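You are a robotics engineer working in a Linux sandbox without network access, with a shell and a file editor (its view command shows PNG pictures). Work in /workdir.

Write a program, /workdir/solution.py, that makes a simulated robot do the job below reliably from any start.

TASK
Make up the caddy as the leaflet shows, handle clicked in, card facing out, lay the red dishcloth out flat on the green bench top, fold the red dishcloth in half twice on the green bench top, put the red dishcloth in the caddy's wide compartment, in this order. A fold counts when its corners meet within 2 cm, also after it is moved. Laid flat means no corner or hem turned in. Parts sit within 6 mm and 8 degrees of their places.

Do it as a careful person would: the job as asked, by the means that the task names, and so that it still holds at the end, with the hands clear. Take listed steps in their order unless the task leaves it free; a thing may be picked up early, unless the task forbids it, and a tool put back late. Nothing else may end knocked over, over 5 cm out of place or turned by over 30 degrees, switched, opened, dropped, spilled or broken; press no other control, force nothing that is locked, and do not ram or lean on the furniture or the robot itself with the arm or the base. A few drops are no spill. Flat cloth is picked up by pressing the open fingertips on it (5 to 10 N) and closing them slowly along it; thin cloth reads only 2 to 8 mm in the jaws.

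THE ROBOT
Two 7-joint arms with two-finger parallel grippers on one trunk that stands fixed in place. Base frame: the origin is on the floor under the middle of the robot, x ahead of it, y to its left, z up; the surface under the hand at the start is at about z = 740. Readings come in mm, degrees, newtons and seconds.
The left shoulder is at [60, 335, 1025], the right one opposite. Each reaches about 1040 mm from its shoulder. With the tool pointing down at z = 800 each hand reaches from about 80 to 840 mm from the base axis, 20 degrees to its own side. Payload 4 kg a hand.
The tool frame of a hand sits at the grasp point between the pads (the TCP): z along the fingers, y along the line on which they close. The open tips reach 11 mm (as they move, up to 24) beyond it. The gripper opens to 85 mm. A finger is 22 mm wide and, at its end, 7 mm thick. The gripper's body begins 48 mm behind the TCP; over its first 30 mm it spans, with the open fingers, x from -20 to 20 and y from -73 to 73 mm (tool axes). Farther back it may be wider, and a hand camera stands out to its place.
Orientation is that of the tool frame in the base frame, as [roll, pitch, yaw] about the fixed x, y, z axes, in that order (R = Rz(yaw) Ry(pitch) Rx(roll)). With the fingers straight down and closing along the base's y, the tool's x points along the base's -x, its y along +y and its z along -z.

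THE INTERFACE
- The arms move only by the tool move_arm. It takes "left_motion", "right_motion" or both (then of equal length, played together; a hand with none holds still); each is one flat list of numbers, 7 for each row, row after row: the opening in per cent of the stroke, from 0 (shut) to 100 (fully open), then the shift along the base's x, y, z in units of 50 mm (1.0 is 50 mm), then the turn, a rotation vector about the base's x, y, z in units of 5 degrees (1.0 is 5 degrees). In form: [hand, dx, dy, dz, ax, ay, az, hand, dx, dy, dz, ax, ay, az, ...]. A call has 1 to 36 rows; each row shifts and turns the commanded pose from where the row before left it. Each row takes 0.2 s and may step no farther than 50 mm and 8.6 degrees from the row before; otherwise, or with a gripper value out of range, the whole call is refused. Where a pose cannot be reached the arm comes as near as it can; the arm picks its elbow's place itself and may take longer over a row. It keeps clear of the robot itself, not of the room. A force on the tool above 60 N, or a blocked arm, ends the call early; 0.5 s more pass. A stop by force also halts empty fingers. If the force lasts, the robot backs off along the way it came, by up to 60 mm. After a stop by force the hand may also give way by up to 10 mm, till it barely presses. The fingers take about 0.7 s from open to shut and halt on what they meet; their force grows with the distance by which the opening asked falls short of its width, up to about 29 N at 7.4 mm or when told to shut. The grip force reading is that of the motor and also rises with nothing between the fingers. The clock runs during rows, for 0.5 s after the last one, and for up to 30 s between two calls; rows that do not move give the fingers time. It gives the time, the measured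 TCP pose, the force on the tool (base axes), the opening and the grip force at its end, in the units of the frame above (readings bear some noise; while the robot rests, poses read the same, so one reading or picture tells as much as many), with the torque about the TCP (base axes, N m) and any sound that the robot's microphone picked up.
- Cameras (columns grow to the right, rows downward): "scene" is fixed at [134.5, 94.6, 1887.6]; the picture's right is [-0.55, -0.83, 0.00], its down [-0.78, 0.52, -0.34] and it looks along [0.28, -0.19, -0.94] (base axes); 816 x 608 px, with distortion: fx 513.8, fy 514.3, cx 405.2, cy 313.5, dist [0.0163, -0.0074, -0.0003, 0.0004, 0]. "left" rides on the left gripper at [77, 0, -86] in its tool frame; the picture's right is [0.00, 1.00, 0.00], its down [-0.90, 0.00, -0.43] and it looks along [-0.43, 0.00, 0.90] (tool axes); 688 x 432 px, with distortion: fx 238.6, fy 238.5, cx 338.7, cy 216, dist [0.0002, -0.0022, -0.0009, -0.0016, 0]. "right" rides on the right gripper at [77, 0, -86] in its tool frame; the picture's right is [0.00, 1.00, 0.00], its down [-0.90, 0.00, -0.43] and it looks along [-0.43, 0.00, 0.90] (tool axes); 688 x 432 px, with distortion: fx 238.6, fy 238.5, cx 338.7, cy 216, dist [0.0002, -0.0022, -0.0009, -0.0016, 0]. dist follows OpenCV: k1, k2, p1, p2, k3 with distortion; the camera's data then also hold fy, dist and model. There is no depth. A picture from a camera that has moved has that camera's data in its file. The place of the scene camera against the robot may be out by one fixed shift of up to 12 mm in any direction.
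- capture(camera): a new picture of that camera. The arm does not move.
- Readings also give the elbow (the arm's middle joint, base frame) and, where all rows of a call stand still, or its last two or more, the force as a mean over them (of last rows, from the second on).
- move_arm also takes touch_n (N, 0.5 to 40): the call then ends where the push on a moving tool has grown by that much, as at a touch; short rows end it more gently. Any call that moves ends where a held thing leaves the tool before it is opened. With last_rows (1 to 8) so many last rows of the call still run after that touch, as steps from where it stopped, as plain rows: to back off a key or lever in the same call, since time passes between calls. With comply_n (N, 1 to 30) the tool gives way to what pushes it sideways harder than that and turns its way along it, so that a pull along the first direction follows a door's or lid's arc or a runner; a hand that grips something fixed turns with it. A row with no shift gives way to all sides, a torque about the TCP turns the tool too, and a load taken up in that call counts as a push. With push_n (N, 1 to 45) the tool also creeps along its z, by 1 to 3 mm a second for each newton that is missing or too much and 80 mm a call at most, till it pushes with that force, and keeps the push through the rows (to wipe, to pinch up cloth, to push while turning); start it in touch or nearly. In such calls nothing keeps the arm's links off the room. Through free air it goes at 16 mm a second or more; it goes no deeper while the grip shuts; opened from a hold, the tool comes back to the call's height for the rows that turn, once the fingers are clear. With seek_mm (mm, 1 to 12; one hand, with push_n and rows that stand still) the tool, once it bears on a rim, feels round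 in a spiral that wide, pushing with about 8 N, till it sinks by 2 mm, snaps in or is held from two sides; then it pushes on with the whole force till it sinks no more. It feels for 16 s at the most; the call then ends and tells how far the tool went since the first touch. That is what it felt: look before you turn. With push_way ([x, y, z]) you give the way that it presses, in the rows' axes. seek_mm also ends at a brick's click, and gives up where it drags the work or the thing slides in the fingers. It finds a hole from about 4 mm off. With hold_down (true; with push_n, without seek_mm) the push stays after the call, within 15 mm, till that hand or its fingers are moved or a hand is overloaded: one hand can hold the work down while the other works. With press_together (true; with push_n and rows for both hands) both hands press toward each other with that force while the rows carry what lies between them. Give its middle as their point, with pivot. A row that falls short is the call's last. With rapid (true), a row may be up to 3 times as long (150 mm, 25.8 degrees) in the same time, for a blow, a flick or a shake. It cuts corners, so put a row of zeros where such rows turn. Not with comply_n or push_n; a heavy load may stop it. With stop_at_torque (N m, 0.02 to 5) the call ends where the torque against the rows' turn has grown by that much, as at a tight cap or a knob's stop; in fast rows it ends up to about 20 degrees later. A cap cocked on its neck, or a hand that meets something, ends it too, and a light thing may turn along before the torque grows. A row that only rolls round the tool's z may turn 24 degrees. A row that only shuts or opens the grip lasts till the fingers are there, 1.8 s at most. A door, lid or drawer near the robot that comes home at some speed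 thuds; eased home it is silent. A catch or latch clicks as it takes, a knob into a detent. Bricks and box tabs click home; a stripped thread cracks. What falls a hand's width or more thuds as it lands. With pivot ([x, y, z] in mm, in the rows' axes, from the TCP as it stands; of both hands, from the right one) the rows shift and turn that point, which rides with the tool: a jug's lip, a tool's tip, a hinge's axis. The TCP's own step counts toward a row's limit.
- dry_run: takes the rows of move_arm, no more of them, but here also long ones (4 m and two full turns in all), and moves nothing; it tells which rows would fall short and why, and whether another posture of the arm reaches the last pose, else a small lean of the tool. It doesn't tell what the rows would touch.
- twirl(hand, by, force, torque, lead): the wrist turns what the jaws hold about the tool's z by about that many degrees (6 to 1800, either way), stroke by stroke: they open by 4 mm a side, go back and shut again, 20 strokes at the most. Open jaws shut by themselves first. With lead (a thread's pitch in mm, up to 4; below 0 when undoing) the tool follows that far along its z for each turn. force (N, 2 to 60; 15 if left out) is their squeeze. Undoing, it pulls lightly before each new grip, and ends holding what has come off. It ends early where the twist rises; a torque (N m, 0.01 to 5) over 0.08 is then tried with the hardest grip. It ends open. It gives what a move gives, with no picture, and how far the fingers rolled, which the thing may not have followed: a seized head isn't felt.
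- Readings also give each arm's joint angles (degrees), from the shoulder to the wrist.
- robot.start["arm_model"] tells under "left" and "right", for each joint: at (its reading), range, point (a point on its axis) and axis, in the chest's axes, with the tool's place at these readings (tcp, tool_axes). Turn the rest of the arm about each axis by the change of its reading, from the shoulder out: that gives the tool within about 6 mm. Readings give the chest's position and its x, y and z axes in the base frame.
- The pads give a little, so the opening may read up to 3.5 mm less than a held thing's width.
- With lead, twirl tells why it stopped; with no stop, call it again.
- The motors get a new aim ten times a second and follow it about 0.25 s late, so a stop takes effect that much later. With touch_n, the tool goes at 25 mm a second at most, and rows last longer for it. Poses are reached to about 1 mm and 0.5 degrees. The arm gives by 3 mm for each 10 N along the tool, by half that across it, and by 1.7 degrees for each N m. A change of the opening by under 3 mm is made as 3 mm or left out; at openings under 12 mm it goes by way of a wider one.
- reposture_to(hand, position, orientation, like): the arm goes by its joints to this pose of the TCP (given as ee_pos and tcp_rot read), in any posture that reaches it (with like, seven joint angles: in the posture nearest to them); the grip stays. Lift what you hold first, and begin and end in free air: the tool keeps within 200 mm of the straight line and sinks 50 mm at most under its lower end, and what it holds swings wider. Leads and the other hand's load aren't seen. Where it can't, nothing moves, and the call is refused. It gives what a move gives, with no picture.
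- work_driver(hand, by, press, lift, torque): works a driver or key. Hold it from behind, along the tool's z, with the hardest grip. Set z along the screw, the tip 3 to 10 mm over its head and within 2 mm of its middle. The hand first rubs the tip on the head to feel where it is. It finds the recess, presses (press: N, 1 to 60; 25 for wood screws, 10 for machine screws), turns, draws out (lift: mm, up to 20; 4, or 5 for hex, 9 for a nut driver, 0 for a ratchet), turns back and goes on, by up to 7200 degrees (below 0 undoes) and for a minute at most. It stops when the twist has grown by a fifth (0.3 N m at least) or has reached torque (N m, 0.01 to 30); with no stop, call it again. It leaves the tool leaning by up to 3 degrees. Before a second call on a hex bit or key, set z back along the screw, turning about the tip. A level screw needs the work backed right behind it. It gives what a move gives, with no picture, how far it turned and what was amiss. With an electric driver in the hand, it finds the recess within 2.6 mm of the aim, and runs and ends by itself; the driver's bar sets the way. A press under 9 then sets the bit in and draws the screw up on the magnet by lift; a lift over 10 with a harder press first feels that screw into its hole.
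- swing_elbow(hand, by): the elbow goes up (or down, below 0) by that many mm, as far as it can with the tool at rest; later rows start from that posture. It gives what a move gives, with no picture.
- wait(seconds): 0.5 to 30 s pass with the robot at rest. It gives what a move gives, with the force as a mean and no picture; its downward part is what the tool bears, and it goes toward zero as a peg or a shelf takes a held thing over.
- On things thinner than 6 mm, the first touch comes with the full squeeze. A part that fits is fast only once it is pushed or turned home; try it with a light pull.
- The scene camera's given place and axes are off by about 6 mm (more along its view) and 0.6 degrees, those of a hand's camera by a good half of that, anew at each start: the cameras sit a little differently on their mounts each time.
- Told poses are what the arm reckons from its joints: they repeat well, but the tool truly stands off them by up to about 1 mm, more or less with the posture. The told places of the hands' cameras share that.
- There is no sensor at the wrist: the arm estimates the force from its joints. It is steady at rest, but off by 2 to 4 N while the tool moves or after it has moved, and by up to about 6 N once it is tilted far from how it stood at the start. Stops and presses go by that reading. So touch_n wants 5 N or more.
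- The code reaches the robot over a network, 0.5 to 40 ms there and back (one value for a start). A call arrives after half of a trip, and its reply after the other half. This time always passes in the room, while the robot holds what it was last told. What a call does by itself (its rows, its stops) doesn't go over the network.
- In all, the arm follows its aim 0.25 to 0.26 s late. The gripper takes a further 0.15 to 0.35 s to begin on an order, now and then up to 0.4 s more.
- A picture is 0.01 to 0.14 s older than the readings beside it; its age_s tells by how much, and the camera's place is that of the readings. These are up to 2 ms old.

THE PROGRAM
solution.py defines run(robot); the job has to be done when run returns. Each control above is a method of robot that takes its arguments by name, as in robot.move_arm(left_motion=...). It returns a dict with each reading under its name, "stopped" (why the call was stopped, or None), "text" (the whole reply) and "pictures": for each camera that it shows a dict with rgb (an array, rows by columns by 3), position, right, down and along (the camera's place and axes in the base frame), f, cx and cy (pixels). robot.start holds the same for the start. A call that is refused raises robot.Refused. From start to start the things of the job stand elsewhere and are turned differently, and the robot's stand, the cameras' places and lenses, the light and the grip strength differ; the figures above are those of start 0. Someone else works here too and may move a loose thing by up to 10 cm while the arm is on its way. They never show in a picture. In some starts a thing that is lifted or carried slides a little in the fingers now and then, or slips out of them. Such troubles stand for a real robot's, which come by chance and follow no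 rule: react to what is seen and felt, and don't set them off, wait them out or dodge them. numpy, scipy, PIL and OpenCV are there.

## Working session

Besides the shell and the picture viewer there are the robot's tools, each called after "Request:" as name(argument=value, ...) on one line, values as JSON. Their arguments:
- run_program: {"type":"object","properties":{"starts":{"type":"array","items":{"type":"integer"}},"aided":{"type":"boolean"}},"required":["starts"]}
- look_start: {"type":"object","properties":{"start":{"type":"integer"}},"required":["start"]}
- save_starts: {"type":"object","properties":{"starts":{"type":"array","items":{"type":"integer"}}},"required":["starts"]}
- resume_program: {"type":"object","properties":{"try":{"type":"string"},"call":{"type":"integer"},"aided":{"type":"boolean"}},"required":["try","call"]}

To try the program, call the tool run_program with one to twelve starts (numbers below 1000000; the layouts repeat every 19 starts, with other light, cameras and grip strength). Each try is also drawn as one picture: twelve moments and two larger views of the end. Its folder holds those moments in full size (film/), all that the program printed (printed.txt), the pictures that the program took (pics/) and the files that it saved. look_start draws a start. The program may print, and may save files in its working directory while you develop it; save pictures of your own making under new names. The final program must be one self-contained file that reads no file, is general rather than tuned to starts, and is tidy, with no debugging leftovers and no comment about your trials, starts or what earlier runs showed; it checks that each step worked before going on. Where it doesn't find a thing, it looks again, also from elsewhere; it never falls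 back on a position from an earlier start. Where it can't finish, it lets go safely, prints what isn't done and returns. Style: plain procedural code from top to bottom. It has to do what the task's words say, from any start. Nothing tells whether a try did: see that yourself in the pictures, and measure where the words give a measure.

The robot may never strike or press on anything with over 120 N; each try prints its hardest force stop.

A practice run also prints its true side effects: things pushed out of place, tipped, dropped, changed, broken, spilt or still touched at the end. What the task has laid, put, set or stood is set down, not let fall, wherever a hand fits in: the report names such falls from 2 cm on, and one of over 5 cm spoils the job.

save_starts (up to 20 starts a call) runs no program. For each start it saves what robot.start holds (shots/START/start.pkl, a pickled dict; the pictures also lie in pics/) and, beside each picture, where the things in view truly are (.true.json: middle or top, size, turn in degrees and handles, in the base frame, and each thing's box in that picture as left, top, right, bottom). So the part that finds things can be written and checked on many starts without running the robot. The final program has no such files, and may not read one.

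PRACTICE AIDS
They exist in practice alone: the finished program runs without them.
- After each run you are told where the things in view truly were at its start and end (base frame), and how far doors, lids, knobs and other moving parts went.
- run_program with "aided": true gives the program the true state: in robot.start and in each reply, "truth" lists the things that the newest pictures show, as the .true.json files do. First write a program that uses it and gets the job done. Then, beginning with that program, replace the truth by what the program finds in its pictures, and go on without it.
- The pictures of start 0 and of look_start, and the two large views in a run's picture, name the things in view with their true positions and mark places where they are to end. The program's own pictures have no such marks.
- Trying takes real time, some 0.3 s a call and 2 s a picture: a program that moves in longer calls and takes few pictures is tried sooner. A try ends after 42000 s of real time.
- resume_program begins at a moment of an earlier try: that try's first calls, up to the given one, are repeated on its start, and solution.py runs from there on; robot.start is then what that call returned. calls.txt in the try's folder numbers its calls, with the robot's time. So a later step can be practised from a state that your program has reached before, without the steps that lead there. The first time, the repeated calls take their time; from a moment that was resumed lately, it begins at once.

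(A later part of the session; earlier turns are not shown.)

```bash
cd /workdir; for s in 23 24 26 30; do echo == $s; grep -n -E "dry|SETBACK|FOLDED|STATE" runs/038_start$s/log.txt | head -12 | cut -c1-420; done
```

```text
== 23
66:[186 332.0] STATE {'front': np.int64(220), 'middle': array([400. ,  -1.1]), 'tray edge': np.float64(268.7974032794567), 'caddy': array([ 385.2, -406.1,    0.2]), 'mount': {'left': array([ 1.4,  3.2, -2.1, -0.1,  0.1, -0.2]), 'right': array([-0.2, -1.7, -1.5,  0.2, -0.1, -0.1])}, 'tray': array([458.7, 390. ,   3.4]), 'right end': np.int64(-537)}
104:[239 451.1] FOLDED [154. 303.] 1.0657074910820452
106:[240 451.1] dry left hand would fall short: row 11 (row 11: joint 4 at its end (1 is at the shoulder); short by 11.0 mm and 1.0 degrees; another posture of the arm reaches the last pose)
107:[241 451.1] dry left hand would fall short: row 11 (row 11: joint 4 at its end (1 is at the shoulder); short by 8.0 mm and 1.0 degrees; another posture of the arm reaches the last pose)
108:[241 451.1] SETBACK the arms do not reach the dishcloth's middle line
146:[301 581.1] SETBACK the left arm did not get where it was sent
226:[422 852.7] FOLDED [154.2 301.2] 1.0652080856123662
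228:[423 852.7] dry left hand would fall short: row 11 (row 11: joint 4 at its end (1 is at the shoulder); short by 12.0 mm and 1.0 degrees; another posture of the arm reaches the last pose)
229:[424 852.7] dry left hand would fall short: row 11 (row 11: joint 4 at its end (1 is at the shoulder); short by 9.0 mm and 1.0 degrees; another posture of the arm reaches the last pose)
230:[424 852.7] SETBACK the arms do not reach the dishcloth's middle line
330:[574 1189.9] FOLDED [153. 305.] 1.0666825208085613
332:[575 1189.9] dry left hand would fall short: row 11 (row 11: joint 4 at its end (1 is at the shoulder); short by 12.0 mm and 1.0 degrees; another posture of the arm reaches the last pose)
== 24
66:[193 353.9] STATE {'front': np.int64(221), 'middle': array([401. ,  -1.4]), 'tray edge': np.float64(265.977650526947), 'caddy': array([ 385.8, -403.7,   -0.4]), 'mount': {'left': array([-0.1,  2.2, -6.1, -0.6,  0.1,  0. ]), 'right': array([ 5.7, -0.2, -2. , -0.1, -0. ,  0.3])}, 'tray': array([451.1, 411.2,  11. ]), 'right end': np.int64(-535)}
75:[205 381.4] SETBACK the left hand lost its hold
119:[271 524.2] FOLDED [154.3 303.8] 1.0574078478002378
121:[272 524.2] dry left hand would fall short: row 11 (row 11: joint 4 at its end (1 is at the shoulder); short by 11.0 mm and 1.0 degrees; another posture of the arm reaches the last pose)
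127:[282 544.2] SETBACK the left arm did not get where it was sent
206:[399 803.9] FOLDED [146.4 311.2] 0.9973127229488704
208:[399 803.9] SETBACK the dishcloth's corners do not meet
335:[593 1227.2] FOLDED [153.9 305.3] 1.0657788347205708
337:[594 1227.2] dry left hand would fall short: row 11 (row 11: joint 4 at its end (1 is at the shoulder); short by 11.0 mm and 1.0 degrees; another posture of the arm reaches the last pose)
338:[595 1227.2] dry left hand would fall short: row 11 (row 11: joint 4 at its end (1 is at the shoulder); short by 8.0 mm and 1.0 degrees; another posture of the arm reaches the last pose)
339:[595 1227.2] SETBACK the arms do not reach the dishcloth's middle line
398:[685 1423.0] FOLDED [153.6 306.1] 1.0629726516052318
== 26
72:[198 344.3] STATE {'front': np.int64(221), 'middle': array([401., -10.]), 'tray edge': np.float64(250.61678843364044), 'caddy': array([ 383.2, -405.5,   -0.4]), 'mount': {'left': array([-1.8,  2.6,  1.6, -0.2,  0.1,  0.3]), 'right': array([-1.2,  1.5,  7.3,  0. , -0.1,  0.1])}, 'tray': array([464.1, 368.5,  -5. ]), 'right end': np.int64(-538)}
162:[328 635.1] FOLDED [153.7 304. ] 1.0632104637336504
164:[329 635.1] dry left hand would fall short: row 11 (row 11: joint 4 at its end (1 is at the shoulder); short by 11.0 mm and 1.0 degrees; another posture of the arm reaches the last pose)
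170:[339 656.7] SETBACK the left arm did not get where it was sent
182:[357 695.7] SETBACK the right arm did not get where it was sent
263:[480 954.3] FOLDED [154. 304.] 1.0681093935790726
265:[481 954.3] dry left hand would fall short: row 11 (row 11: joint 4 at its end (1 is at the shoulder); short by 9.0 mm and 1.0 degrees; another posture of the arm reaches the last pose)
266:[482 954.3] dry left hand would fall short: row 11 (row 11: joint 4 at its end (1 is at the shoulder); short by 6.0 mm and 1.0 degrees; another posture of the arm reaches the last pose)
267:[482 954.3] SETBACK the arms do not reach the dishcloth's middle line
368:[634 1282.7] FOLDED [156.2 305. ] 1.0766468489892984
370:[635 1282.7] dry left hand would fall short: row 11 (row 11: joint 4 at its end (1 is at the shoulder); short by 11.0 mm and 1.0 degrees; another posture of the arm reaches the last pose)
371:[636 1282.7] dry left hand would fall short: row 11 (row 11: joint 4 at its end (1 is at the shoulder); short by 8.0 mm and 1.0 degrees; another posture of the arm reaches the last pose)
== 30
73:[202 372.5] STATE {'front': np.int64(220), 'middle': array([400. ,  57.7]), 'tray edge': np.float64(334.4257659913719), 'caddy': array([ 384.1, -354. ,    0.1]), 'mount': {'left': array([ 3. , -5.5, -2. , -0. ,  0.3,  0.2]), 'right': array([ 3.4,  2.3,  0.7,  0.1, -0.1, -0. ])}, 'tray': array([435.1, 450.5,  -3.8]), 'right end': np.int64(-485)}
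125:[277 544.5] FOLDED [155.1 304. ] 1.0732699167657551
127:[278 544.5] dry left hand would fall short: row 11 (row 11: joint 4 at its end (1 is at the shoulder); short by 11.0 mm and 1.0 degrees; another posture of the arm reaches the last pose)
128:[279 544.5] dry left hand would fall short: row 11 (row 11: joint 4 at its end (1 is at the shoulder); short by 6.0 mm and 1.0 degrees; another posture of the arm reaches the last pose)
129:[279 544.5] SETBACK the arms do not reach the dishcloth's middle line
200:[387 793.3] FOLDED [156.4 304.2] 1.0788347205707491
202:[388 793.3] dry left hand would fall short: row 11 (row 11: joint 4 at its end (1 is at the shoulder); short by 11.0 mm and 1.0 degrees; another posture of the arm reaches the last pose)
203:[389 793.3] dry left hand would fall short: row 11 (row 11: joint 4 at its end (1 is at the shoulder); short by 8.0 mm and 1.0 degrees; another posture of the arm reaches the last pose)
204:[389 793.3] SETBACK the arms do not reach the dishcloth's middle line
264:[480 994.2] FOLDED [153. 305.] 1.0644470868014269
266:[481 994.2] dry left hand would fall short: row 11 (row 11: joint 4 at its end (1 is at the shoulder); short by 11.0 mm and 1.0 degrees; another posture of the arm reaches the last pose)
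267:[482 994.2] dry left hand would fall short: row 11 (row 11: joint 4 at its end (1 is at the shoulder); short by 8.0 mm and 1.0 degrees; another posture of the arm reaches the last pose)
```

```bash
cd /workdir; cat dev/calls.py dev/devwrap.py dev/viz.py dev/mkstate.py dev/build.py; ls dev
```

```text
import sys; sys.path.insert(0,'/workdir')
from dev.viz import *
a,b=int(sys.argv[2]),int(sys.argv[3]); t=0
for r in recs(sys.argv[1]):
    if a<=r['n']<=b:
        if r['call']=='capture': print(r['n'],'cap',r['kw']['camera'],r['who'][1:3]); continue
        hs=[h for h in('left','right') if h+'_motion' in r['kw'] or r['kw'].get('hand')==h]
        print(r['n'],'%.1f'%(r['time_s']-t),[w for w in r['who'] if w not in('play','move_both','move','run','dev_main','<module>','_run_code','_run_module_code','run_path')][:2],{k:v for k,v in r['kw'].items() if 'motion' not in k},*['%s n%d %s w%.1f F%s j%s'%(h[0],len(r['kw'].get(h+'_motion',[]))//7,r[h+'_ee_pos'],r[h+'_width'],r[h+'_wrist_force'],[round(x) for x in r[h+'_joint angles']] if len(sys.argv)>4 else '') for h in hs],(r['stopped'] or '')[:50], *[l for l in r['text'].split('\n') if ':' not in l[:30] and not l.startswith('stopped') and 'allow' not in l])
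    t=r.get('time_s',t)


# ======== dev ========
import time as _time, pickle as _pickle, builtins as _b, sys as _sys
np.set_printoptions(precision=1, suppress=True, linewidth=220)
_log = open("log.txt", "w")
def print(*a, **k):
    _b.print("[%d %.1f]" % (_N[0], state.get("reply", {}).get("time_s", 0)), *a, file=_log); _log.flush()
_N = [0]; _REC = []
class _Proxy:
    def __init__(s, r): s.r = r; s.start = r.start; s.Refused = r.Refused; s.truth = {t["name"]: t for t in r.start.get("truth", [])}
    def __getattr__(s, name):
        f = getattr(s.r, name)
        def call(**kw):
            out = f(**kw); _N[0] += 1
            for t in out.get("truth", []) or []: s.truth[t["name"]] = t
            rec = {k: v for k, v in out.items() if k not in ("pictures",)}
            rec.update(call=name, n=_N[0], kw=kw, wall=_time.time(), who=[fr.f_code.co_name for fr in _frames()])
            if name == "capture":
                p = dict(out["pictures"][kw["camera"]]); cv2.imwrite("p%03d.png" % _N[0], np.ascontiguousarray(p.pop("rgb")[:, :, ::-1])); rec["pic"] = p
            with open("rec.pkl", "ab") as fh: _pickle.dump(rec, fh)
            if out.get("stopped") and "as was asked" not in out["stopped"]: print("STOP", out["stopped"][:110])
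            return out
        return call
def _frames():
    f = _sys._getframe(2); o = []
    while f and len(o) < 7: o.append(f); f = f.f_back
    return o
def T(name): return state["robot"].truth.get(name)
def TC():
    c = T("red dishcloth")
    if c:
        oc = np.array(c["own_corners"]); d = [int(np.linalg.norm(oc[i] - oc[j])) for i, j in ((0, 1), (1, 2), (2, 3), (3, 0), (0, 2), (1, 3))]
        print("      cloth", " ".join("%d,%d,%d" % (x, y, z - 740) for x, y, z in oc), "d", d, "open", c["lies_open"])
def SHOW(cloth):
    if cloth is None: return print("   see: nothing")
    c = T("red dishcloth"); oc = np.array(c["own_corners"]) if c else np.zeros((4, 3))
    def who(k): d = np.linalg.norm(oc[:, :2] - k["tip"], axis=1); return "%d:%.0f/f%.0f" % (d.argmin(), d.min(), k["flaw"])
    print("   see: area %.2f" % (cloth["area"] / SIDE ** 2), "whole" if cloth["whole"] else "CUT", [who(k) for k in cloth["all corners"]], "open", c and c["lies_open"])
def dev_init(robot):
    state.update(robot=robot, step=0, holds={}, mount={c: np.zeros(6) for c in ('left', 'right', 'scene')}, opening={h: (robot.start[h + "_width"] if robot.start[h + "_grasp_force"] < 8 else 0) for h in HANDS}); note(robot.start)
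def run(robot):
    import traceback
    try: dev_main(_Proxy(robot))
    except Exception: print(traceback.format_exc()); _b.print("EXC", traceback.format_exc()[-300:])
NAMES = {"insert": "white caddy insert", "handle": "teal caddy handle", "brush": "pot brush", "tub": "scouring powder tub", "bottle": "dish gel bottle", "card": "combo price card", "pad": "green scouring pad", "caddy": "teal caddy", "tray": "caddy parts tray"}
def tplace(name):
    t = T(NAMES[name])
    if not t: return np.full(3, np.nan)
    p = np.array([*t["centre"][:2], t["yaw"]], float)
    if name == "caddy":
        w = T("caddy's wide compartment"); p[:2] = on(p, (0, -11.5))
        if w: p[:2] = (p[:2] + on(np.array([*w["top"][:2], p[2]]), (-50, 0))) / 2
    return p
def ERR(name, place):
    d = place - tplace(name); d[2] = wrap(d[2]); return d
def TRUE(name):
    t = T(NAMES[name])
    if not t: return None
    c = tplace("caddy"); d = tplace(name) - c
    return np.array([d[:2] @ heading(c[2]), d[:2] @ heading(c[2] + 90), wrap(d[2])]), t["tilt"], t["foot_top_z"]
import cv2, numpy as np, pickle, glob
def load(f): return pickle.load(open(f,'rb'))['pic']
def bgr(p): return np.ascontiguousarray(p['rgb'][:,:,::-1])
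def sheet(ims, cols, out='pics/a.png', s=1.0):
    ims=[cv2.resize(i,None,fx=s,fy=s,interpolation=cv2.INTER_AREA if s<1 else cv2.INTER_CUBIC) if s!=1 else i for i in ims]
    H=max(i.shape[0] for i in ims); W=max(i.shape[1] for i in ims)
    rows=(len(ims)+cols-1)//cols
    o=np.zeros((rows*H,cols*W,3),np.uint8)
    for k,i in enumerate(ims): o[k//cols*H:k//cols*H+i.shape[0],k%cols*W:k%cols*W+i.shape[1]]=i
    cv2.imwrite(out,o)
def project(p, P):
    d = np.asarray(P, float) - p['position']
    z = d @ p['along']; x = d @ p['right'] / z; y = d @ p['down'] / z
    k1, k2, p1, p2, k3 = p['dist']; r2 = x*x + y*y; g = 1 + k1*r2 + k2*r2*r2
    return np.stack([p['cx'] + p['f']*(x*g + 2*p1*x*y + p2*(r2 + 2*x*x)), p['cy'] + p['fy']*(y*g + p1*(r2 + 2*y*y) + 2*p2*x*y)], -1)
def ortho(p, c, half, z=741, res=1.0, yaw=0):
    """x up, y left"""
    t = np.arange(half, -half, -res); X, Y = np.meshgrid(t, t, indexing='ij')
    a = np.radians(yaw); X, Y = X*np.cos(a) - Y*np.sin(a), X*np.sin(a) + Y*np.cos(a)
    uv = project(p, np.stack([X + c[0], Y + c[1], np.full_like(X, z)], -1)).astype(np.float32)
    return cv2.remap(bgr(p), uv[..., 0], uv[..., 1], cv2.INTER_CUBIC)
def recs(run):
    o = []
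    with open(run + '/rec.pkl', 'rb') as f:
        while True:
            try: r = pickle.load(f)
            except EOFError: break
            if 'pic' in r: r['file'] = run + '/p%03d.png' % r['n']
            o.append(r)
    return o
def pic(r):
    p = dict(r['pic']); p['rgb'] = np.ascontiguousarray(cv2.imread(r['file'])[:, :, ::-1]); p['position']=np.array(p['position'],float); p['free rows']=245; p['axes']=np.stack([p[k] for k in ('right','down','along')],1); return p
def shots(run): return [r for r in recs(run) if 'pic' in r]
def tr(r, name): return next((t for t in r.get('truth', []) if t['name'] == name), None)
def label(im, s): cv2.putText(im, s, (4, 18), 0, .6, (0, 0, 0), 3); cv2.putText(im, s, (4, 18), 0, .6, (0, 255, 255), 1); return im
def lib():
    g = {}; exec(''.join(open(f).read() for f in sorted(glob.glob('/workdir/src/*.py'))), g)
    import types; m = types.ModuleType('m'); m.__dict__.update(g); return m
def planar(p, O, A, B, ra, rb, res=0.25, grid=10):
    """image on the plane O + a A + b B; a to the right, b up"""
    a = np.arange(ra[0], ra[1], res); b = np.arange(rb[1], rb[0], -res); X, Y = np.meshgrid(a, b)
    uv = project(p, np.asarray(O) + X[..., None]*np.asarray(A) + Y[..., None]*np.asarray(B)).astype(np.float32)
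    im = cv2.remap(bgr(p), uv[..., 0], uv[..., 1], cv2.INTER_CUBIC)
    if grid:
        for v in range(int(np.ceil(ra[0]/grid))*grid, int(ra[1]), grid):
            x = int((v-ra[0])/res); cv2.line(im, (x, 0), (x, 6), (0, 0, 255), 1)
            if v % (2*grid) == 0: cv2.putText(im, str(v), (x-10, 18), 0, .38, (0, 0, 255), 1)
            for w in range(int(np.ceil(rb[0]/grid))*grid, int(rb[1]), grid):
                y = int((rb[1]-w)/res); im[min(y, im.shape[0]-1), min(x, im.shape[1]-1)] = (0, 0, 255); 
                cv2.circle(im, (x, y), 1, (0, 0, 255), -1) if v % (2*grid) == 0 and w % (2*grid) == 0 else None
        for w in range(int(np.ceil(rb[0]/grid))*grid, int(rb[1]), grid):
            y = int((rb[1]-w)/res); cv2.line(im, (0, y), (6, y), (0, 0, 255), 1)
            if w % (2*grid) == 0: cv2.putText(im, str(w), (8, y+4), 0, .38, (0, 0, 255), 1)
    return im
def axes2(yaw):
    a = np.radians(yaw); return np.array([np.cos(a), np.sin(a), 0]), np.array([-np.sin(a), np.cos(a), 0])
"""mkstate.py run call -> dev/st.py with the state of that try"""
import sys,re; sys.path.insert(0,'/workdir')
from dev.viz import *
run='runs/'+sys.argv[1].replace('_','_start'); n=int(sys.argv[2])
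s=next(l for l in open(run+'/log.txt') if 'STATE' in l).split('STATE ')[1].replace('array','np.array')
c=[tr(r,'red dishcloth') for r in recs(run) if r['n']<=n and tr(r,'red dishcloth')][-1]
open('dev/st.py','w').write('''
def restore(robot):
    dev_init(robot); state.update(%s); state["cloth"] = np.array(%s)
def OC(): return np.array(T("red dishcloth")["own_corners"])
'''%(s.strip(),c['centre'][:2]))
import sys, glob, re
src = ''.join(open(f).read() for f in sorted(glob.glob('/workdir/src/*.py')))
if len(sys.argv) > 1:
    src = src.replace('def run(robot):', 'def real_run(robot):') + open('/workdir/dev/devwrap.py').read() + open('/workdir/dev/common.py').read() + ''.join(open(a).read() for a in sys.argv[1:])
else:
    src = re.sub(r'(?m)^.*  #D\n', '', src).replace('except Setback as setback:', 'except Setback:')
compile(src, 'solution.py', 'exec')
open('/workdir/solution.py', 'w').write(src)
b.py
build.py
c_fit.npy
calls.py
cl.py
common.py
cv.py
cz.py
devwrap.py
e1.py
e10.py
e11.py
e12.py
e13.py
e14.py
e15.py
e16.py
e17.py
e17m.py
e18.py
e18m.py
e19.py
e2.py
e20.py
e21.py
e22.py
e23.py
e24.py
e25.py
e26.py
e27.py
e28.py
e28m.py
e29.py
e3.py
e4.py
e5.py
e6.py
e7.py
e8.py
e9.py
ed.py
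last.py
lib0.py
m1.py
m2.py
m3.py
m4.py
mkstate.py
mock.py
mounts.pkl
old_see.py
pm.py
pp.py
raw.py
sm.py
st.py
t_fit.npy
tc.py
v1.py
v2.py
v3.py
v4.py
v5.py
viz.py
```

```bash
cd /workdir; for r in 038_start21 038_start29 037_start10; do echo == $r; n=$(grep -n FLAT runs/$r/log.txt | head -1 | cut -d: -f1); sed -n "$n,+34p" runs/$r/log.txt | cut -c1-260; done; ls runs | tail -20
```

```text
== 038_start21
[383 717.5] FLAT
[383 717.5]       cloth 326,-147,1 620,-145,1 624,148,1 333,143,1 d [294, 293, 291, 290, 419, 406] open 0.98
[389 728.7] pinch [('left', array([480.3, 128.1, 765.7, 269.2,   0.4,  -0. ]), 2.8), ('right', array([ 477. , -130.4,  764.9,   88.9,    0.3,    0.3]), 3.6)]
[389 728.7]       cloth 347,-150,1 605,-147,1 611,150,1 351,144,1 d [258, 297, 260, 294, 399, 386] open 0.89
[390 730.1]    lifted [2.8, 2.4]
[392 733.9] hangs [(array([240.4, 128.6, 911.5, 270.3,  -0.1,   0.3]), 2.8), (array([ 240.1, -128.9,  911.8,   90.1,    0. ,   -0.2]), 2.4)]
[392 733.9]       cloth 254,-150,15 257,-144,18 262,151,16 260,138,19 d [7, 295, 13, 288, 301, 282] open 0.12
[393 737.1] laid [(array([469.9, 129.2, 773.5, 269.8, -10. ,   0. ]), 2.8), (array([ 470.5, -128.3,  773.4,   90. ,  -10.1,    0.2]), 2.4)]
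[393 737.1]       cloth 334,-151,3 341,-148,1 336,149,1 334,141,1 d [7, 297, 8, 292, 300, 289] open 0.49
[398 747.4]    see: area 0.53 whole ['2:142/f5', '2:8/f5', '1:141/f4', '0:2/f2'] open 0.51
[398 747.4] FOLDED [153.3 303.4] 1.0602853745541023
[398 747.4]       cloth 335,-151,3 342,-148,1 336,149,1 334,141,1 d [7, 297, 8, 292, 300, 289] open 0.51
[404 761.5] pinch [('left', array([464.1,  -0.6, 767.5, 180.6, -11.1,  -0.3]), 3.6), ('right', array([355.7,  -0.2, 766.8, 180.7,  11.2,   0.4]), 12.0)]
[404 761.5]       cloth 335,-122,3 341,-118,1 346,125,1 343,115,1 d [7, 243, 10, 237, 247, 233] open 0.41
[405 763.1]    lifted [3.6, 3.6]
[407 768.8] hangs [(array([239.2, 113.7, 899.9, 270.2,  -0.2, -11.1]), 3.6), (array([239.7,   5.7, 899.8, 270.1,   0.2,  10.9]), 3.6)]
[407 768.8]       cloth 240,-17,19 232,-12,16 220,-9,6 225,-14,31 d [9, 15, 25, 19, 25, 16] open 0.08
[408 771.9] laid [(array([462.7, 113.3, 773.5, 270.1,  -9.8, -10.9]), 4.0), (array([461.7,   8.6, 776.8, 270.1, -10.3,  11.3]), 4.4)]
[408 771.9]       cloth 355,-22,1 352,-18,3 327,-8,1 343,-12,2 d [5, 27, 16, 15, 31, 10] open 0.23
[413 783.0]    see: area 0.28 whole ['2:144/f7', '1:195/f5', '2:9/f9', '0:128/f5'] open 0.28
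[413 783.0] FOLDED [161. 160.] 1.138026159334126
[413 783.0]       cloth 356,-23,1 353,-19,3 328,-9,1 345,-13,2 d [5, 27, 17, 14, 31, 10] open 0.28
[416 790.3] spot caddy [ 437.6 -404.2    0. ] 0.77 [-0.4  1.1  0. ]
[419 797.7] caddy grip 72.0 [-0.1 -0.4 -1.1  0.1  0.1 -0.1]
[427 816.0] spot caddy [ 350.8 -222.7 -180.1] 0.82 [-87.2   1.1  -0.1]
[429 817.4] spot caddy [ 425.3 -222.9 -180. ] 0.65 [-12.7   0.9   0. ]
[431 818.9] spot caddy [ 436.8 -222.6 -180. ] 0.76 [-1.2  1.2  0. ]
[434 825.0]    see: area 0.28 whole ['2:144/f6', '1:196/f5', '2:9/f10', '0:128/f5'] open 0.28
[434 825.0] FOLDED [163.5 158.3] 1.1351724137931034
[434 825.0]       cloth 356,-23,1 353,-19,3 328,-9,1 345,-13,2 d [5, 27, 17, 14, 31, 10] open 0.28
[434 825.0] SETBACK the dishcloth's corners do not meet
[440 836.5]    see: area 0.29 whole ['2:145/f6', '1:196/f6', '2:7/f10', '0:128/f6'] open 0.28
[442 840.2] spot caddy [ 351.  -222.6 -180.1] 0.85 [-87.    1.2  -0.1]
[444 841.6] spot caddy [ 425.7 -222.6 -180. ] 0.64 [-12.3   1.1   0. ]
[446 843.1] spot caddy [ 349.9 -222.2 -180.2] 0.48 [-88.1   1.5  -0.2]
== 038_start29
[305 585.7] FLAT
[305 585.7]       cloth 327,-147,1 621,-146,2 623,146,1 329,147,1 d [294, 292, 294, 294, 416, 413] open 0.99
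[311 597.2] pinch [('left', array([476.6, 133.9, 765.9, 270.1,   0.2,   0. ]), 2.7), ('right', array([ 477.3, -125.3,  765.5,   89.8,   -0. ,   -0.2]), 2.3)]
[311 597.2]       cloth 346,-148,1 606,-148,3 608,149,1 348,147,1 d [260, 297, 260, 295, 396, 391] open 0.89
[312 598.2]    lifted [2.7, 2.3]
[314 601.8] hangs [(array([241.2, 129.8, 912.6, 270.1,   0.2,   0.1]), 2.7), (array([ 240.3, -128.8,  912.1,   90.3,    0.1,    0.1]), 2.3)]
[314 601.8]       cloth 228,-149,13 237,-150,15 241,145,15 239,141,16 d [9, 295, 4, 290, 294, 291] open 0.11
[315 605.0] laid [(array([470. , 128.8, 772.1, 269.7, -10.2,  -0.4]), 2.7), (array([ 470.7, -129.5,  772.8,   90. ,   -9.9,   -0. ]), 2.3)]
[315 605.0]       cloth 333,-152,3 337,-151,1 337,147,3 334,142,3 d [4, 298, 5, 294, 299, 293] open 0.49
[320 615.0]    see: area 0.53 whole ['2:142/f4', '3:5/f4', '1:143/f5', '0:2/f4'] open 0.52
[320 615.0] FOLDED [155.  303.5] 1.0677764565992867
[320 615.0]       cloth 334,-152,3 339,-152,1 338,146,3 335,142,3 d [5, 298, 5, 294, 298, 294] open 0.52
[326 628.6] pinch [('left', array([467. ,  -1. , 767.4, 180.8, -10.6,   0.1]), 3.4), ('right', array([354.1,  -2.2, 767.5, 181. ,  11.1,   0.3]), 10.6)]
[326 628.6]       cloth 335,-123,3 339,-123,1 342,121,3 339,115,4 d [4, 244, 6, 238, 244, 238] open 0.42
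[327 629.5]    lifted [3.4, 8.0]
[329 635.1] hangs [(array([240.6, 114.5, 899.6, 269.7,   0. , -10.8]), 3.4), (array([241. ,   5.4, 900.4, 269.7,   0.1,  11. ]), 4.6)]
[329 635.1]       cloth 239,-21,20 236,-16,20 224,-4,5 222,-12,21 d [5, 22, 18, 19, 27, 14] open 0.07
[330 638.2] laid [(array([463.2, 114.8, 772.7, 270.2,  -9.9, -11.4]), 3.4), (array([463.9,   6.8, 775.9, 270.2, -10.1,  11.4]), 4.6)]
[330 638.2]       cloth 355,-24,1 355,-21,3 337,-16,3 343,-18,4 d [3, 18, 6, 13, 19, 12] open 0.23
[335 650.3]    see: area 0.28 whole ['2:146/f5', '1:200/f4', '2:4/f5', '0:132/f3'] open 0.27
[335 650.3] FOLDED [156. 157.] 1.1260404280618312
[335 650.3]       cloth 355,-24,1 355,-21,3 337,-15,3 344,-17,5 d [3, 18, 7, 13, 20, 11] open 0.27
[338 658.4] spot caddy [ 438.9 -402.8   -0.3] 0.79 [ 0.9  1.5 -0.3]
[341 665.8] caddy grip 71.8 [ 1.1 -0.6 -2.4 -0.2 -0.1 -0.1]
[349 682.5] spot caddy [ 439.6 -220.3 -180. ] 0.78 [ 0.6  1.  -0. ]
[352 689.4]    see: area 0.28 whole ['2:147/f7', '1:200/f4', '2:3/f5', '0:133/f3'] open 0.27
[352 689.4] FOLDED [157.  157.2] 1.1323662306777647
[352 689.4]       cloth 355,-24,1 355,-21,3 337,-15,3 344,-17,5 d [3, 18, 7, 13, 20, 11] open 0.27
[358 700.8] pinch [('left', array([467. , 111.9, 770.3, 270. ,  -7.7,  -4.9]), 7.2), ('right', array([464.9,  -5. , 768.7,  89.9,  -8. ,   5.4]), 9.5)]
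[358 700.8]       cloth 361,-31,1 360,-28,2 343,-24,3 350,-24,5 d [3, 17, 7, 13, 19, 11] open 0.24
[359 702.3]    lifted [4.2, 9.5]
[361 706.3] hangs [(array([250.4,  57.4, 924.4, 269.9,  -0. ,  -5. ]), 4.2), (array([249.2, -57.6, 924.4,  89.9,   0.1,   4.7]), 9.5)]
[361 706.3]       cloth 271,-92,58 266,-81,58 256,-79,42 248,-72,49 d [12, 18, 12, 31, 25, 22] open 0.08
[362 710.8] laid [(array([ 419.9, -162.6,  778.4,  269.9,   -0.1,   -5. ]), 4.2), (array([ 421.1, -278.1,  778.1,   89.9,   -0.2,    5. ]), 9.5)]
[362 710.8]       cloth 320,-305,5 319,-302,7 301,-294,7 303,-290,9 d [3, 19, 4, 23, 22, 20] open 0.23
== 037_start10
[19 242.1] FLAT
[19 242.1]       cloth 326,-148,1 619,-146,3 621,148,3 328,144,1 d [293, 294, 293, 292, 417, 410] open 0.99
[25 254.2] pinch [('left', array([475.4, 128. , 765.7, 269.9,   0.1,  -0.2]), 2.8), ('right', array([ 475.7, -129.6,  765.6,   89.8,   -0. ,    0. ]), 2.4)]
[25 254.2]       cloth 346,-151,1 604,-148,3 607,149,3 346,143,1 d [258, 297, 261, 294, 397, 388] open 0.88
[26 255.8]    lifted [2.8, 2.4]
[28 259.3] hangs [(array([237.8, 129.3, 911.7, 269.9,   0.4,  -0.2]), 2.8), (array([ 237.7, -129. ,  911.3,   90.2,   -0. ,   -0. ]), 2.4)]
[28 259.3]       cloth 232,-148,13 238,-144,16 246,148,14 239,142,19 d [7, 292, 10, 290, 296, 286] open 0.11
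[29 262.6] laid [(array([470.7, 128.9, 772.5, 270.2, -10.3,   0.3]), 2.8), (array([ 470.7, -128.9,  773.2,   90.1,   -9.9,   -0.3]), 2.4)]
[29 262.6]       cloth 334,-150,2 337,-147,1 339,149,1 334,143,1 d [4, 296, 7, 293, 299, 290] open 0.5
[34 273.5]    see: area 0.53 whole ['2:141/f5', '2:5/f7', '1:145/f5', '0:1/f4'] open 0.51
[34 273.5] FOLDED [153.3 304.5] 1.064090368608799
[34 273.5]       cloth 335,-150,2 337,-147,1 339,149,1 335,144,1 d [3, 296, 6, 294, 299, 291] open 0.51
[40 286.7] pinch [('left', array([468.7,  -1. , 767.3, 180.7, -11.1,  -0.2]), 4.3), ('right', array([356.6,  -1.7, 767.1, 180.8,  10.9,   0.7]), 4.8)]
[40 286.7]       cloth 338,-121,2 340,-118,1 336,109,1 333,101,2 d [3, 227, 8, 222, 230, 219] open 0.4
[41 288.4]    lifted [4.1, 4.3]
[43 294.1] hangs [(array([238.6, 116.4, 899.8, 269.9,  -0. , -11.1]), 4.1), (array([237.9,   4. , 900.4, 269.7,   0.4,  11. ]), 4.3)]
[43 294.1]       cloth 233,-12,20 231,-6,17 230,-9,12 227,-6,20 d [7, 5, 9, 8, 9, 5] open 0.08
[44 297.8] laid [(array([460.7, 115.6, 774.2, 270.2, -10. , -11.2]), 4.1), (array([459.8,   5.2, 775.9, 270.3, -10.4,  11.3]), 4.1)]
[44 297.8]       cloth 348,-16,1 348,-12,2 334,-16,1 339,-17,6 d [4, 14, 7, 10, 14, 11] open 0.23
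[49 309.1]    see: area 0.27 whole ['1:143/f5', '1:191/f9', '2:1/f3', '0:134/f4'] open 0.25
[49 309.1] FOLDED [154.5 155.7] 1.0988347205707492
[49 309.1]       cloth 349,-15,1 348,-11,2 335,-16,1 339,-16,5 d [4, 13, 5, 10, 14, 10] open 0.25
[52 316.5] spot caddy [ 433.4 -403.3   -0.1] 1.00 [-1.6  1.  -0.1]
[55 324.4] caddy grip 72.0 [ 0.1 -0.3 -2.3 -0.2  0.2  0.3]
[63 341.8] spot caddy [ 433.3 -220.5 -179.9] 0.97 [-1.7  0.8  0.1]
[66 348.3]    see: area 0.27 whole ['1:144/f3', '1:192/f9', '2:1/f5', '0:134/f4'] open 0.25
[66 348.3] FOLDED [154.5 154.6] 1.0967419738406659
[66 348.3]       cloth 349,-15,1 348,-11,2 335,-16,1 339,-16,5 d [4, 13, 5, 10, 14, 10] open 0.25
[72 360.5] pinch [('left', array([462.7, 108.7, 768.7, 268.8,  -7.8,  -4.8]), 7.1), ('right', array([459.7,   0.1, 768.1,  88.8,  -7.7,   5.4]), 4.1)]
[72 360.5]       cloth 351,-18,1 350,-14,2 341,-23,3 346,-22,5 d [4, 12, 5, 7, 11, 9] open 0.23
[73 361.4]    lifted [4.1, 4.1]
[75 365.8] hangs [(array([244.1,  54.1, 924.4, 270.2,  -0.4,  -5. ]), 4.1), (array([243.3, -54.4, 925.3,  90.2,  -0.1,   4.9]), 4.1)]
[75 365.8]       cloth 266,-67,41 263,-63,43 265,-73,42 256,-63,55 d [5, 10, 18, 17, 6, 13] open 0.08
[76 370.7] laid [(array([ 413.9, -166.3,  780.1,  270.2,    0.1,   -5.5]), 4.3), (array([ 413.6, -275. ,  778. ,   89.6,    0.2,    5. ]), 4.1)]
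[76 370.7]       cloth 299,-285,5 300,-282,6 296,-297,5 298,-294,7 d [3, 15, 4, 9, 12, 12] open 0.23
030_start6
031_start6
032_start6
033_start6
034_start6
035_start6
036_start6
037_start10
038_start19
038_start20
038_start21
038_start22
038_start23
038_start24
038_start25
038_start26
038_start27
038_start28
038_start29
038_start30
```

```bash
cd /workdir; grep -n "did not get" runs/038_start*/log.txt | cut -c1-120; python dev/calls.py runs/038_start23 297 303 j | cut -c1-520; echo; python dev/calls.py runs/038_start24 280 284 j | cut -c1-520; echo;  python dev/calls.py runs/038_start26 352 359 j | cut -c1-520
```

```text
runs/038_start23/log.txt:146:[301 581.1] SETBACK the left arm did not get where it was sent
runs/038_start24/log.txt:127:[282 544.2] SETBACK the left arm did not get where it was sent
runs/038_start24/log.txt:406:[696 1445.3] SETBACK the left arm did not get where it was sent
runs/038_start26/log.txt:170:[339 656.7] SETBACK the left arm did not get where it was sent
runs/038_start26/log.txt:182:[357 695.7] SETBACK the right arm did not get where it was sent
runs/038_start26/log.txt:480:[799 1639.1] SETBACK the left arm did not get where it was sent
runs/038_start26/log.txt:624:[1013 2106.0] SETBACK the left arm did not get where it was sent
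297 5.1 ['carry', 'lay_by_hem'] {} l n23 [493.7, 89.8, 769.0] w2.5 F[2.1, -3.6, 3.7] j[21, 46, -13, 96, 15, 40, -132] r n23 [491.4, -90.7, 777.8] w2.0 F[-1.2, 2.9, -0.8] j[-9, 83, -91, 103, -88, -90, 175]  right hand out of reach, approached as far as the arm can: row 23 (row 23: joint 7 at its end (1 is at the shoulder); short by 8.0 mm and 7.0 degrees)
298 1.9 ['spread', 'lay_by_hem'] {'push_n': 8} l n7 [493.5, 89.6, 767.2] w2.5 F[0.5, -3.1, 7.7] j[21, 46, -13, 96, 15, 40, -132] r n7 [494.1, -90.7, 766.0] w2.0 F[-1.9, 1.6, 8.6] j[-9, 84, -89, 103, -87, -88, 175] 
299 1.2 ['slide_fingers', 'spread'] {'push_n': 9} l n14 [494.9, 89.7, 767.1] w4.8 F[-0.3, -2.3, 8.9] j[20, 46, -13, 95, 15, 40, -131] r n14 [497.1, -91.8, 766.0] w4.5 F[-2.1, 3.3, 7.7] j[-9, 84, -89, 103, -87, -88, 175]  right hand out of reach, approached as far as the arm can: row 1 (row 1: joint 7 at its end (1 is at the shoulder); short by 0.0 mm and 0.0 degrees)
300 1.2 ['spread', 'lay_by_hem'] {'push_n': 6} l n3 [500.8, 91.2, 764.4] w50.4 F[1.0, -2.2, 3.8] j[20, 47, -13, 94, 15, 40, -131] r n3 [496.9, -92.5, 762.5] w50.7 F[-2.1, 2.1, 3.7] j[-9, 84, -89, 103, -87, -88, 175]  right hand out of reach, approached as far as the arm can: row 1 (row 1: joint 7 at its end (1 is at the shoulder); short by 6.0 mm and 0.0 degrees)
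301 0.7 ['spread', 'lay_by_hem'] {} l n4 [500.0, 92.1, 788.4] w50.4 F[1.0, -1.2, 0.8] j[20, 44, -14, 94, 14, 43, -130] r n4 [496.9, -93.0, 762.5] w50.7 F[-1.6, 1.4, 3.3] j[-9, 84, -90, 103, -87, -89, 175]  right hand out of reach, approached as far as the arm can: row 1 (row 1: joint 7 at its end (1 is at the shoulder); short by 25.0 mm and 0.0 degrees)
302 1.9 ['travel', 'withdraw'] {} l n6 [499.9, 182.4, 950.4] w60.5 F[1.7, -1.6, 1.3] j[7, 27, -17, 91, 8, 63, -116] 
303 3.0 ['travel', 'go_to'] {} l n12 [419.6, 534.9, 1000.0] w60.5 F[1.2, -0.2, 1.1] j[-64, 24, -50, 94, 20, 71, -18] 

280 3.5 ['carry', 'fold'] {} l n15 [401.8, 56.0, 899.5] w3.8 F[1.0, -2.3, -0.4] j[-12, 45, -72, 106, 45, 56, 13] r n15 [400.9, -57.1, 898.9] w3.2 F[-0.3, -0.5, -0.1] j[16, 25, -22, 107, 0, 43, -125] 
281 1.9 ['carry', 'fold'] {} l n7 [189.4, 116.3, 900.1] w3.8 F[0.7, 1.1, 2.3] j[-23, 35, -91, 134, 32, 44, 1] r n7 [188.6, 4.5, 900.6] w3.2 F[-1.0, -0.1, 0.0] j[45, 14, -23, 124, 2, 33, -159] 
282 1.3 ['carry', 'fold'] {} l n14 [189.7, 115.4, 834.3] w3.8 F[1.8, -0.2, 0.7] j[-3, 31, -70, 145, 62, 26, -28] r n14 [188.9, 4.7, 827.0] w3.2 F[-1.1, 0.8, 1.9] j[55, 24, -12, 130, 1, 16, -156]  left hand out of reach, approached as far as the arm can: row 3 (row 3: joint 4 at its end (1 is at the shoulder); short by 8.0 mm and 1.0 degrees)
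283 2.6 ['put_cloth_down', 'fold_and_stow_cloth'] {} l n10 [450.9, 53.2, 790.4] w3.8 F[0.6, 0.3, 0.8] j[-8, 61, -65, 103, 60, 51, 10] r n10 [451.4, -56.6, 789.4] w3.2 F[-0.7, -0.4, -0.4] j[18, 41, -16, 105, 1, 30, -120] 
284 1.5 ['release', 'put_cloth_down'] {} l n5 [457.2, 53.1, 794.4] w49.9 F[-1.0, -0.6, -0.3] j[-8, 61, -65, 102, 59, 52, 12] r n5 [457.5, -57.0, 794.3] w50.6 F[-0.5, -0.8, -0.1] j[18, 40, -16, 104, 1, 31, -120] 

352 3.3 ['travel', 'trail'] {} l n14 [401.7, -170.3, 1165.6] w2.8 F[-1.1, 0.8, -0.1] j[41, 36, -41, 42, 27, 93, -22] 
353 3.8 ['travel', 'trail'] {} l n16 [399.8, 205.5, 858.8] w2.8 F[-1.1, -0.3, -0.5] j[-9, 28, -39, 117, 26, 43, -1] 
354 3.7 ['travel', 'go_to'] {} r n13 [371.0, -68.3, 969.5] w84.9 F[1.4, 0.8, 1.1] j[14, 22, -36, 99, 14, 64, -54] 
355 cap right ['look', 'open_out']Traceback (most recent call last):
  File "/workdir/dev/calls.py", line 8, in <module>
    print(r['n'],'%.1f'%(r['time_s']-t),[w for w in r['who'] if w not in('play','move_both','move','run','dev_main','<module>','_run_code','_run_module_code','run_path')][:2],{k:v for k,v in r['kw'].items() if 'motion' not in k},*['%s n%d %s w%.1f F%s j%s'%(h[0],len(r['kw'].get(h+'_motion',[]))//7,r[h+'_ee_pos'],r[h+'_width'],r[h+'_wrist_force'],[round(x) for x in r[h+'_joint angles']] if len(sys.argv)>4 else '') for h in hs],(r['stopped'] or '')[:50], *[l for l in r['text'].split('\n') if ':' not in l[:30] and not l.startswith('stopped') and 'allow' not in l])
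                         ~^^^^^^^^^^
KeyError: 'time_s'
```

```bash
cd /workdir; sed -i "s/        if r\['call'\]=='capture'/        if r['call']=='dry_run': print(r['n'],'dry',r['text'][:150]); continue\n        if r['call']=='capture'/" dev/calls.py; python dev/calls.py runs/038_start26 356 359 j | cut -c1-520; echo; python dev/calls.py runs/038_start23 284 296 j | cut -c1-330; echo; python dev/calls.py runs/038_start24 694 696 j | cut -c1-520; python dev/calls.py runs/038_start26 798 799 j | cut -c1-520;  python dev/calls.py runs/038_start26 1012 1013 j | cut -c1-520
```

```text
356 dry every row is in reach
357 3.9 ['pinch', 'open_out'] {} r n11 [406.0, 101.6, 832.6] w42.1 F[-3.6, -0.7, 2.6] j[30, 45, -33, 92, 30, 42, -49] stopped in row 11 (left hand): the force on the to
358 1.6 ['travel', 'withdraw'] {} r n5 [409.6, 8.8, 951.0] w60.0 F[0.8, 2.2, 0.6] j[15, 30, -41, 94, 21, 56, -37] 
359 3.8 ['travel', 'go_to'] {} r n16 [419.6, -534.7, 1000.4] w60.0 F[0.3, 0.0, -0.7] j[-44, 18, -20, 94, 7, 69, -6] 

284 5.8 ['pinch', 'lay_by_hem'] {} l n17 [373.8, -33.3, 787.9] w42.0 F[-1.6, -0.2, 1.4] j[37, 44, -8, 95, -8, 45, -113] r n17 [242.5, -106.2, 787.8] w42.0 F[-1.1, 1.1, 0.5] j[66, 26, 13, 145, 55, -1, -109] 
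285 5.6 ['pinch', 'lay_by_hem'] {'touch_n': 10} l n4 [373.4, -33.8, 769.4] w42.0 F[0.7, -0.6, 3.5] j[38, 46, -8, 96, -8, 42, -113] r n4 [243.7, -105.4, 768.7] w42.0 F[0.6, 1.1, 0.7] j[41, 33, -19, 145, -68, -17, 13] 
286 1.1 ['pinch', 'lay_by_hem'] {'push_n': 7.0} l n3 [373.6, -33.9, 768.9] w42.3 F[1.1, 0.0, 7.2] j[38, 46, -7, 96, -7, 41, -113] r n3 [244.1, -106.3, 766.7] w42.3 F[-0.8, 0.0, 8.6] j[42, 33, -19, 145, -68, -17, 13] 
287 3.3 ['slide_fingers', 'pinch'] {'push_n': 7.0} l n12 [373.3, -34.7, 768.2] w2.5 F[2.0, -1.3, 7.7] j[38, 46, -7, 96, -8, 41, -113] r n12 [244.3, -105.2, 767.1] w0.0 F[-0.7, 0.2, 8.2] j[41, 33, -19, 145, -67, -17, 13] 
288 1.0 ['pinch', 'lay_by_hem'] {} l n2 [372.0, -33.3, 787.0] w2.5 F[0.4, -0.2, -0.2] j[38, 44, -7, 96, -8, 44, -113] r n2 [245.2, -104.4, 787.9] w0.0 F[-1.9, 0.9, 1.0] j[52, 27, -5, 144, -84, -7, 30] 
289 1.5 ['grip', 'pinch'] {} r n1 [245.3, -104.1, 788.0] w48.4 F[-1.9, 0.9, 0.9] j[52, 27, -5, 144, -84, -7, 30] 
290 1.5 ['pinch', 'lay_by_hem'] {'touch_n': 10} r n5 [242.2, -106.4, 766.5] w48.7 F[-1.0, 1.3, 2.5] j[34, 35, -29, 145, -72, -23, 17] 
291 1.1 ['pinch', 'lay_by_hem'] {'push_n': 8.0} r n3 [242.5, -107.2, 765.7] w49.3 F[-0.5, -0.1, 8.6] j[35, 36, -29, 145, -73, -23, 17] 
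292 3.5 ['slide_fingers', 'pinch'] {'push_n': 8.0} r n14 [242.1, -105.5, 767.7] w5.3 F[-0.1, 1.1, 7.7] j[35, 35, -28, 145, -74, -22, 18] 
293 0.9 ['pinch', 'lay_by_hem'] {} r n2 [242.7, -105.1, 787.6] w2.0 F[0.3, 1.8, -0.2] j[38, 29, -24, 144, -88, -17, 33] 
294 4.0 ['carry', 'lay_by_hem'] {} l n15 [400.3, 73.1, 1080.1] w2.5 F[0.2, -1.2, -0.2] j[28, 12, -2, 88, -9, 75, -119] r n15 [399.0, -74.3, 1079.7] w2.0 F[-1.2, 0.1, -2.1] j[-8, 63, -123, 87, -119, -110, 175] 
295 1.9 ['carry', 'lay_by_hem'] {'touch_n': 7} l n10 [399.1, 94.4, 1079.7] w2.5 F[1.1, -5.7, 0.3] j[30, 12, -2, 87, -4, 78, -121] r n10 [399.1, -95.5, 1080.3] w2.0 F[0.0, 3.9, -1.2] j[-7, 62, -122, 86, -119, -115, 175] stopped in row 7 (right hand): the force on the to
296 1.9 ['carry', 'lay_by_hem'] {} l n6 [189.2, 91.8, 1080.1] w2.5 F[1.6, -3.4, 1.0] j[37, 5, -8, 99, -14, 92, -134] r n6 [189.0, -91.6, 1079.0] w2.0 F[0.3, 4.3, 0.0] j[-2, 58, -121, 98, -148, -103, 151] 

694 4.3 ['carry', 'fold'] {} l n15 [400.8, 56.1, 899.8] w3.8 F[1.8, -1.1, 0.6] j[-9, 40, -64, 107, 37, 50, 21] r n15 [401.2, -55.9, 899.2] w3.2 F[-0.7, 0.0, 0.1] j[16, 26, -22, 107, 1, 43, -126] 
695 2.7 ['carry', 'fold'] {} l n7 [189.1, 115.2, 899.1] w3.8 F[0.2, 0.5, 0.4] j[-24, 27, -85, 135, 23, 39, 13] r n7 [188.9, 4.3, 900.0] w3.2 F[-0.6, -1.2, -0.3] j[44, 14, -25, 124, 3, 32, -160] 
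696 1.3 ['carry', 'fold'] {} l n14 [189.9, 114.1, 835.2] w3.8 F[1.3, -1.0, 1.1] j[5, 23, -55, 145, 44, 17, -8] r n14 [188.5, 5.1, 826.9] w3.2 F[0.0, -0.2, 0.5] j[55, 24, -12, 130, 2, 17, -158]  left hand out of reach, approached as far as the arm can: row 3 (row 3: joint 4 at its end (1 is at the shoulder); short by 8.0 mm and 1.0 degrees)
798 1.9 ['carry', 'fold'] {} l n7 [189.5, 116.8, 899.5] w3.9 F[-0.4, 0.6, -0.6] j[-24, 33, -90, 134, 31, 43, 4] r n7 [188.9, 2.8, 899.9] w3.7 F[0.7, 0.4, -1.0] j[45, 14, -24, 124, 2, 33, -159] 
799 1.2 ['carry', 'fold'] {} l n14 [189.4, 115.3, 834.5] w3.9 F[-1.1, 1.6, -0.1] j[0, 28, -64, 145, 55, 22, -21] r n14 [188.8, 3.3, 826.6] w3.7 F[0.3, -0.9, 0.2] j[55, 24, -13, 130, 3, 16, -159]  left hand out of reach, approached as far as the arm can: row 3 (row 3: joint 4 at its end (1 is at the shoulder); short by 8.0 mm and 1.0 degrees)
1012 1.9 ['carry', 'fold'] {} l n7 [188.5, 116.0, 899.2] w4.4 F[-1.1, 0.7, 0.8] j[-23, 37, -92, 134, 35, 45, -3] r n7 [188.6, 4.6, 900.6] w3.7 F[-1.3, 1.7, 0.9] j[46, 14, -22, 124, 1, 32, -158] 
1013 1.2 ['carry', 'fold'] {} l n14 [188.1, 115.3, 835.5] w4.4 F[-1.2, 0.0, 0.3] j[-1, 28, -66, 145, 57, 23, -23] r n14 [189.4, 4.5, 826.3] w3.7 F[0.3, -0.6, -0.5] j[54, 24, -13, 130, 1, 16, -157]  left hand out of reach, approached as far as the arm can: row 3 (row 3: joint 4 at its end (1 is at the shoulder); short by 8.0 mm and 1.0 degrees)
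```

```bash
cd /workdir; for s in 19 21 22 25 27; do echo == $s; grep -n -E "spot caddy|calibrate" runs/038_start$s/log.txt | awk -F'[][]' '{print}' | cut -c1-110 | tail -9; done; cat dev/pm.py
```

```text
== 19
2:[6 23.8] spot caddy [ 425.4 -222.7 -129.3] 0.52 [ 5.1  3.2 -0.3]
3:[8 26.1] spot caddy [ 426.4 -222.1 -129.2] 0.50 [ 6.1  3.8 -0.2]
4:[10 28.5] spot caddy [ 423.7 -220.9 -129.5] 0.45 [ 3.4  5.  -0.5]
5:[12 31.3] spot caddy [ 425.  -224.4 -129.5] 0.26 [ 4.8  1.5 -0.5]
== 21
170:[427 816.0] spot caddy [ 350.8 -222.7 -180.1] 0.82 [-87.2   1.1  -0.1]
171:[429 817.4] spot caddy [ 425.3 -222.9 -180. ] 0.65 [-12.7   0.9   0. ]
172:[431 818.9] spot caddy [ 436.8 -222.6 -180. ] 0.76 [-1.2  1.2  0. ]
178:[442 840.2] spot caddy [ 351.  -222.6 -180.1] 0.85 [-87.    1.2  -0.1]
179:[444 841.6] spot caddy [ 425.7 -222.6 -180. ] 0.64 [-12.3   1.1   0. ]
180:[446 843.1] spot caddy [ 349.9 -222.2 -180.2] 0.48 [-88.1   1.5  -0.2]
181:[448 845.7] spot caddy [ 437.5 -223.2 -179.9] 0.84 [-0.5  0.6  0.1]
182:[450 848.4] spot caddy [ 351.1 -223.  -179.9] 0.79 [-86.9   0.8   0.1]
183:[452 849.9] spot caddy [ 425.  -222.8 -180. ] 0.65 [-13.    0.9   0. ]
== 22
56:[170 309.0] spot caddy [ 376.6 -209.1  -90.3] 0.77 [-0.6  0.9 -0.3]
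59:[179 328.2] spot caddy [ 376.8 -212.1  -90.2] 0.74 [-0.4 -2.1 -0.2]
61:[189 347.4] spot caddy [ 370.9 -230.8    0.7] 0.80 [-2.1 -3.   0.7]
63:[193 355.2] spot caddy [ 455.6 -228.8    0.6] 0.40 [82.6 -1.   0.6]
64:[195 356.8] spot caddy [ 371.4 -230.3    0.3] 0.87 [-1.6 -2.5  0.3]
65:[197 358.6] spot caddy [ 451.9 -228.6    0.7] 0.58 [78.9 -0.8  0.7]
66:[199 360.0] spot caddy [ 388.9 -230.2    0.4] 0.64 [15.9 -2.5  0.4]
67:[201 361.5] spot caddy [ 447.9 -228.9    0.6] 0.57 [74.9 -1.2  0.6]
68:[203 362.9] spot caddy [ 390.4 -230.5    0.4] 0.64 [17.4 -2.8  0.4]
== 25
19:[71 132.7] spot caddy [ 367.1 -201.9  -90. ] 1.00 [-1.1  0.1 -0. ]
26:[88 166.3] spot caddy [ 371.2 -202.1  -90.1] 0.66 [ 2.9 -0.1 -0.1]
34:[118 213.6] spot caddy [ 367.2 -201.9  -90. ] 1.00 [-1.1  0.1 -0. ]
59:[179 321.3] spot caddy [ 371.2 -200.9  -90. ] 0.44 [3.5 0.1 0. ]
60:[181 323.0] spot caddy [ 366.6 -200.9  -89.9] 0.88 [-1.1  0.1  0.1]
61:[183 324.8] spot caddy [ 371.1 -201.   -90. ] 0.44 [3.4 0.  0. ]
62:[185 327.2] spot caddy [ 368.4 -283.9  -89. ] 0.68 [  0.7 -82.9   1. ]
63:[187 330.0] spot caddy [ 338.  -201.5  -89.7] 0.49 [-29.8  -0.5   0.3]
64:[189 332.4] spot caddy [ 367.2 -201.5  -90. ] 1.00 [-0.5 -0.5 -0. ]
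== 27
8:[28 57.5] spot caddy [ 471.2 -180.1  -90.4] 1.00 [-0.  -1.1 -0.4]
10:[41 78.4] calibrate left [ 471.3 -178.4  -90.3] 1.00 [ 2.   1.3  7.8 -0.2  0.3 -0. ] [ 0.   0.6 -0.3]
14:[50 95.0] spot caddy [ 467.5 -178.7  -90.3] 0.66 [-3.7  0.3 -0.3]
19:[71 131.1] spot caddy [ 494.8 -178.8  -90.3] 0.94 [23.6  0.2 -0.3]
20:[73 132.3] spot caddy [ 463.7 -178.7  -90.3] 0.56 [-7.6  0.3 -0.3]
21:[75 133.6] spot caddy [ 494.7 -178.8  -90.3] 0.93 [23.5  0.2 -0.3]
22:[77 134.8] spot caddy [ 463.6 -178.8  -90.3] 0.56 [-7.6  0.2 -0.3]
23:[79 136.1] spot caddy [ 494.4 -179.   -90.3] 0.90 [23.2  0.  -0.3]
24:[81 137.3] spot caddy [ 464.2 -178.7  -90.2] 0.56 [-7.1  0.3 -0.2]
"""pm.py cols scale run:n[:crop] ..."""
import sys; sys.path.insert(0,'/workdir')
from dev.viz import *
ims=[]
for a in sys.argv[3:]:
    run,ns=a.split(':')[:2]; run='runs/'+run.replace('_','_start')
    for n in ns.split(','):
        im=cv2.imread('%s/p%03d.png'%(run,int(n)))
        if len(a.split(':'))>2: x0,y0,x1,y1=map(int,a.split(':')[2].split(',')); im=np.ascontiguousarray(im[y0:y1,x0:x1])
        ims.append(label(im,a.split(':')[0]+' '+n))
sheet(ims,int(sys.argv[1]),s=float(sys.argv[2]))
```

```bash
cd /workdir; python dev/pm.py 2 1.0 038_19:6:0,0,688,270 038_21:427:0,0,688,270 038_22:193:0,0,688,270 038_25:179,185:0,0,688,270 038_27:71,73:0,0,688,270 038_29:349:0,0,688,270
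```

```text
(no output)
```

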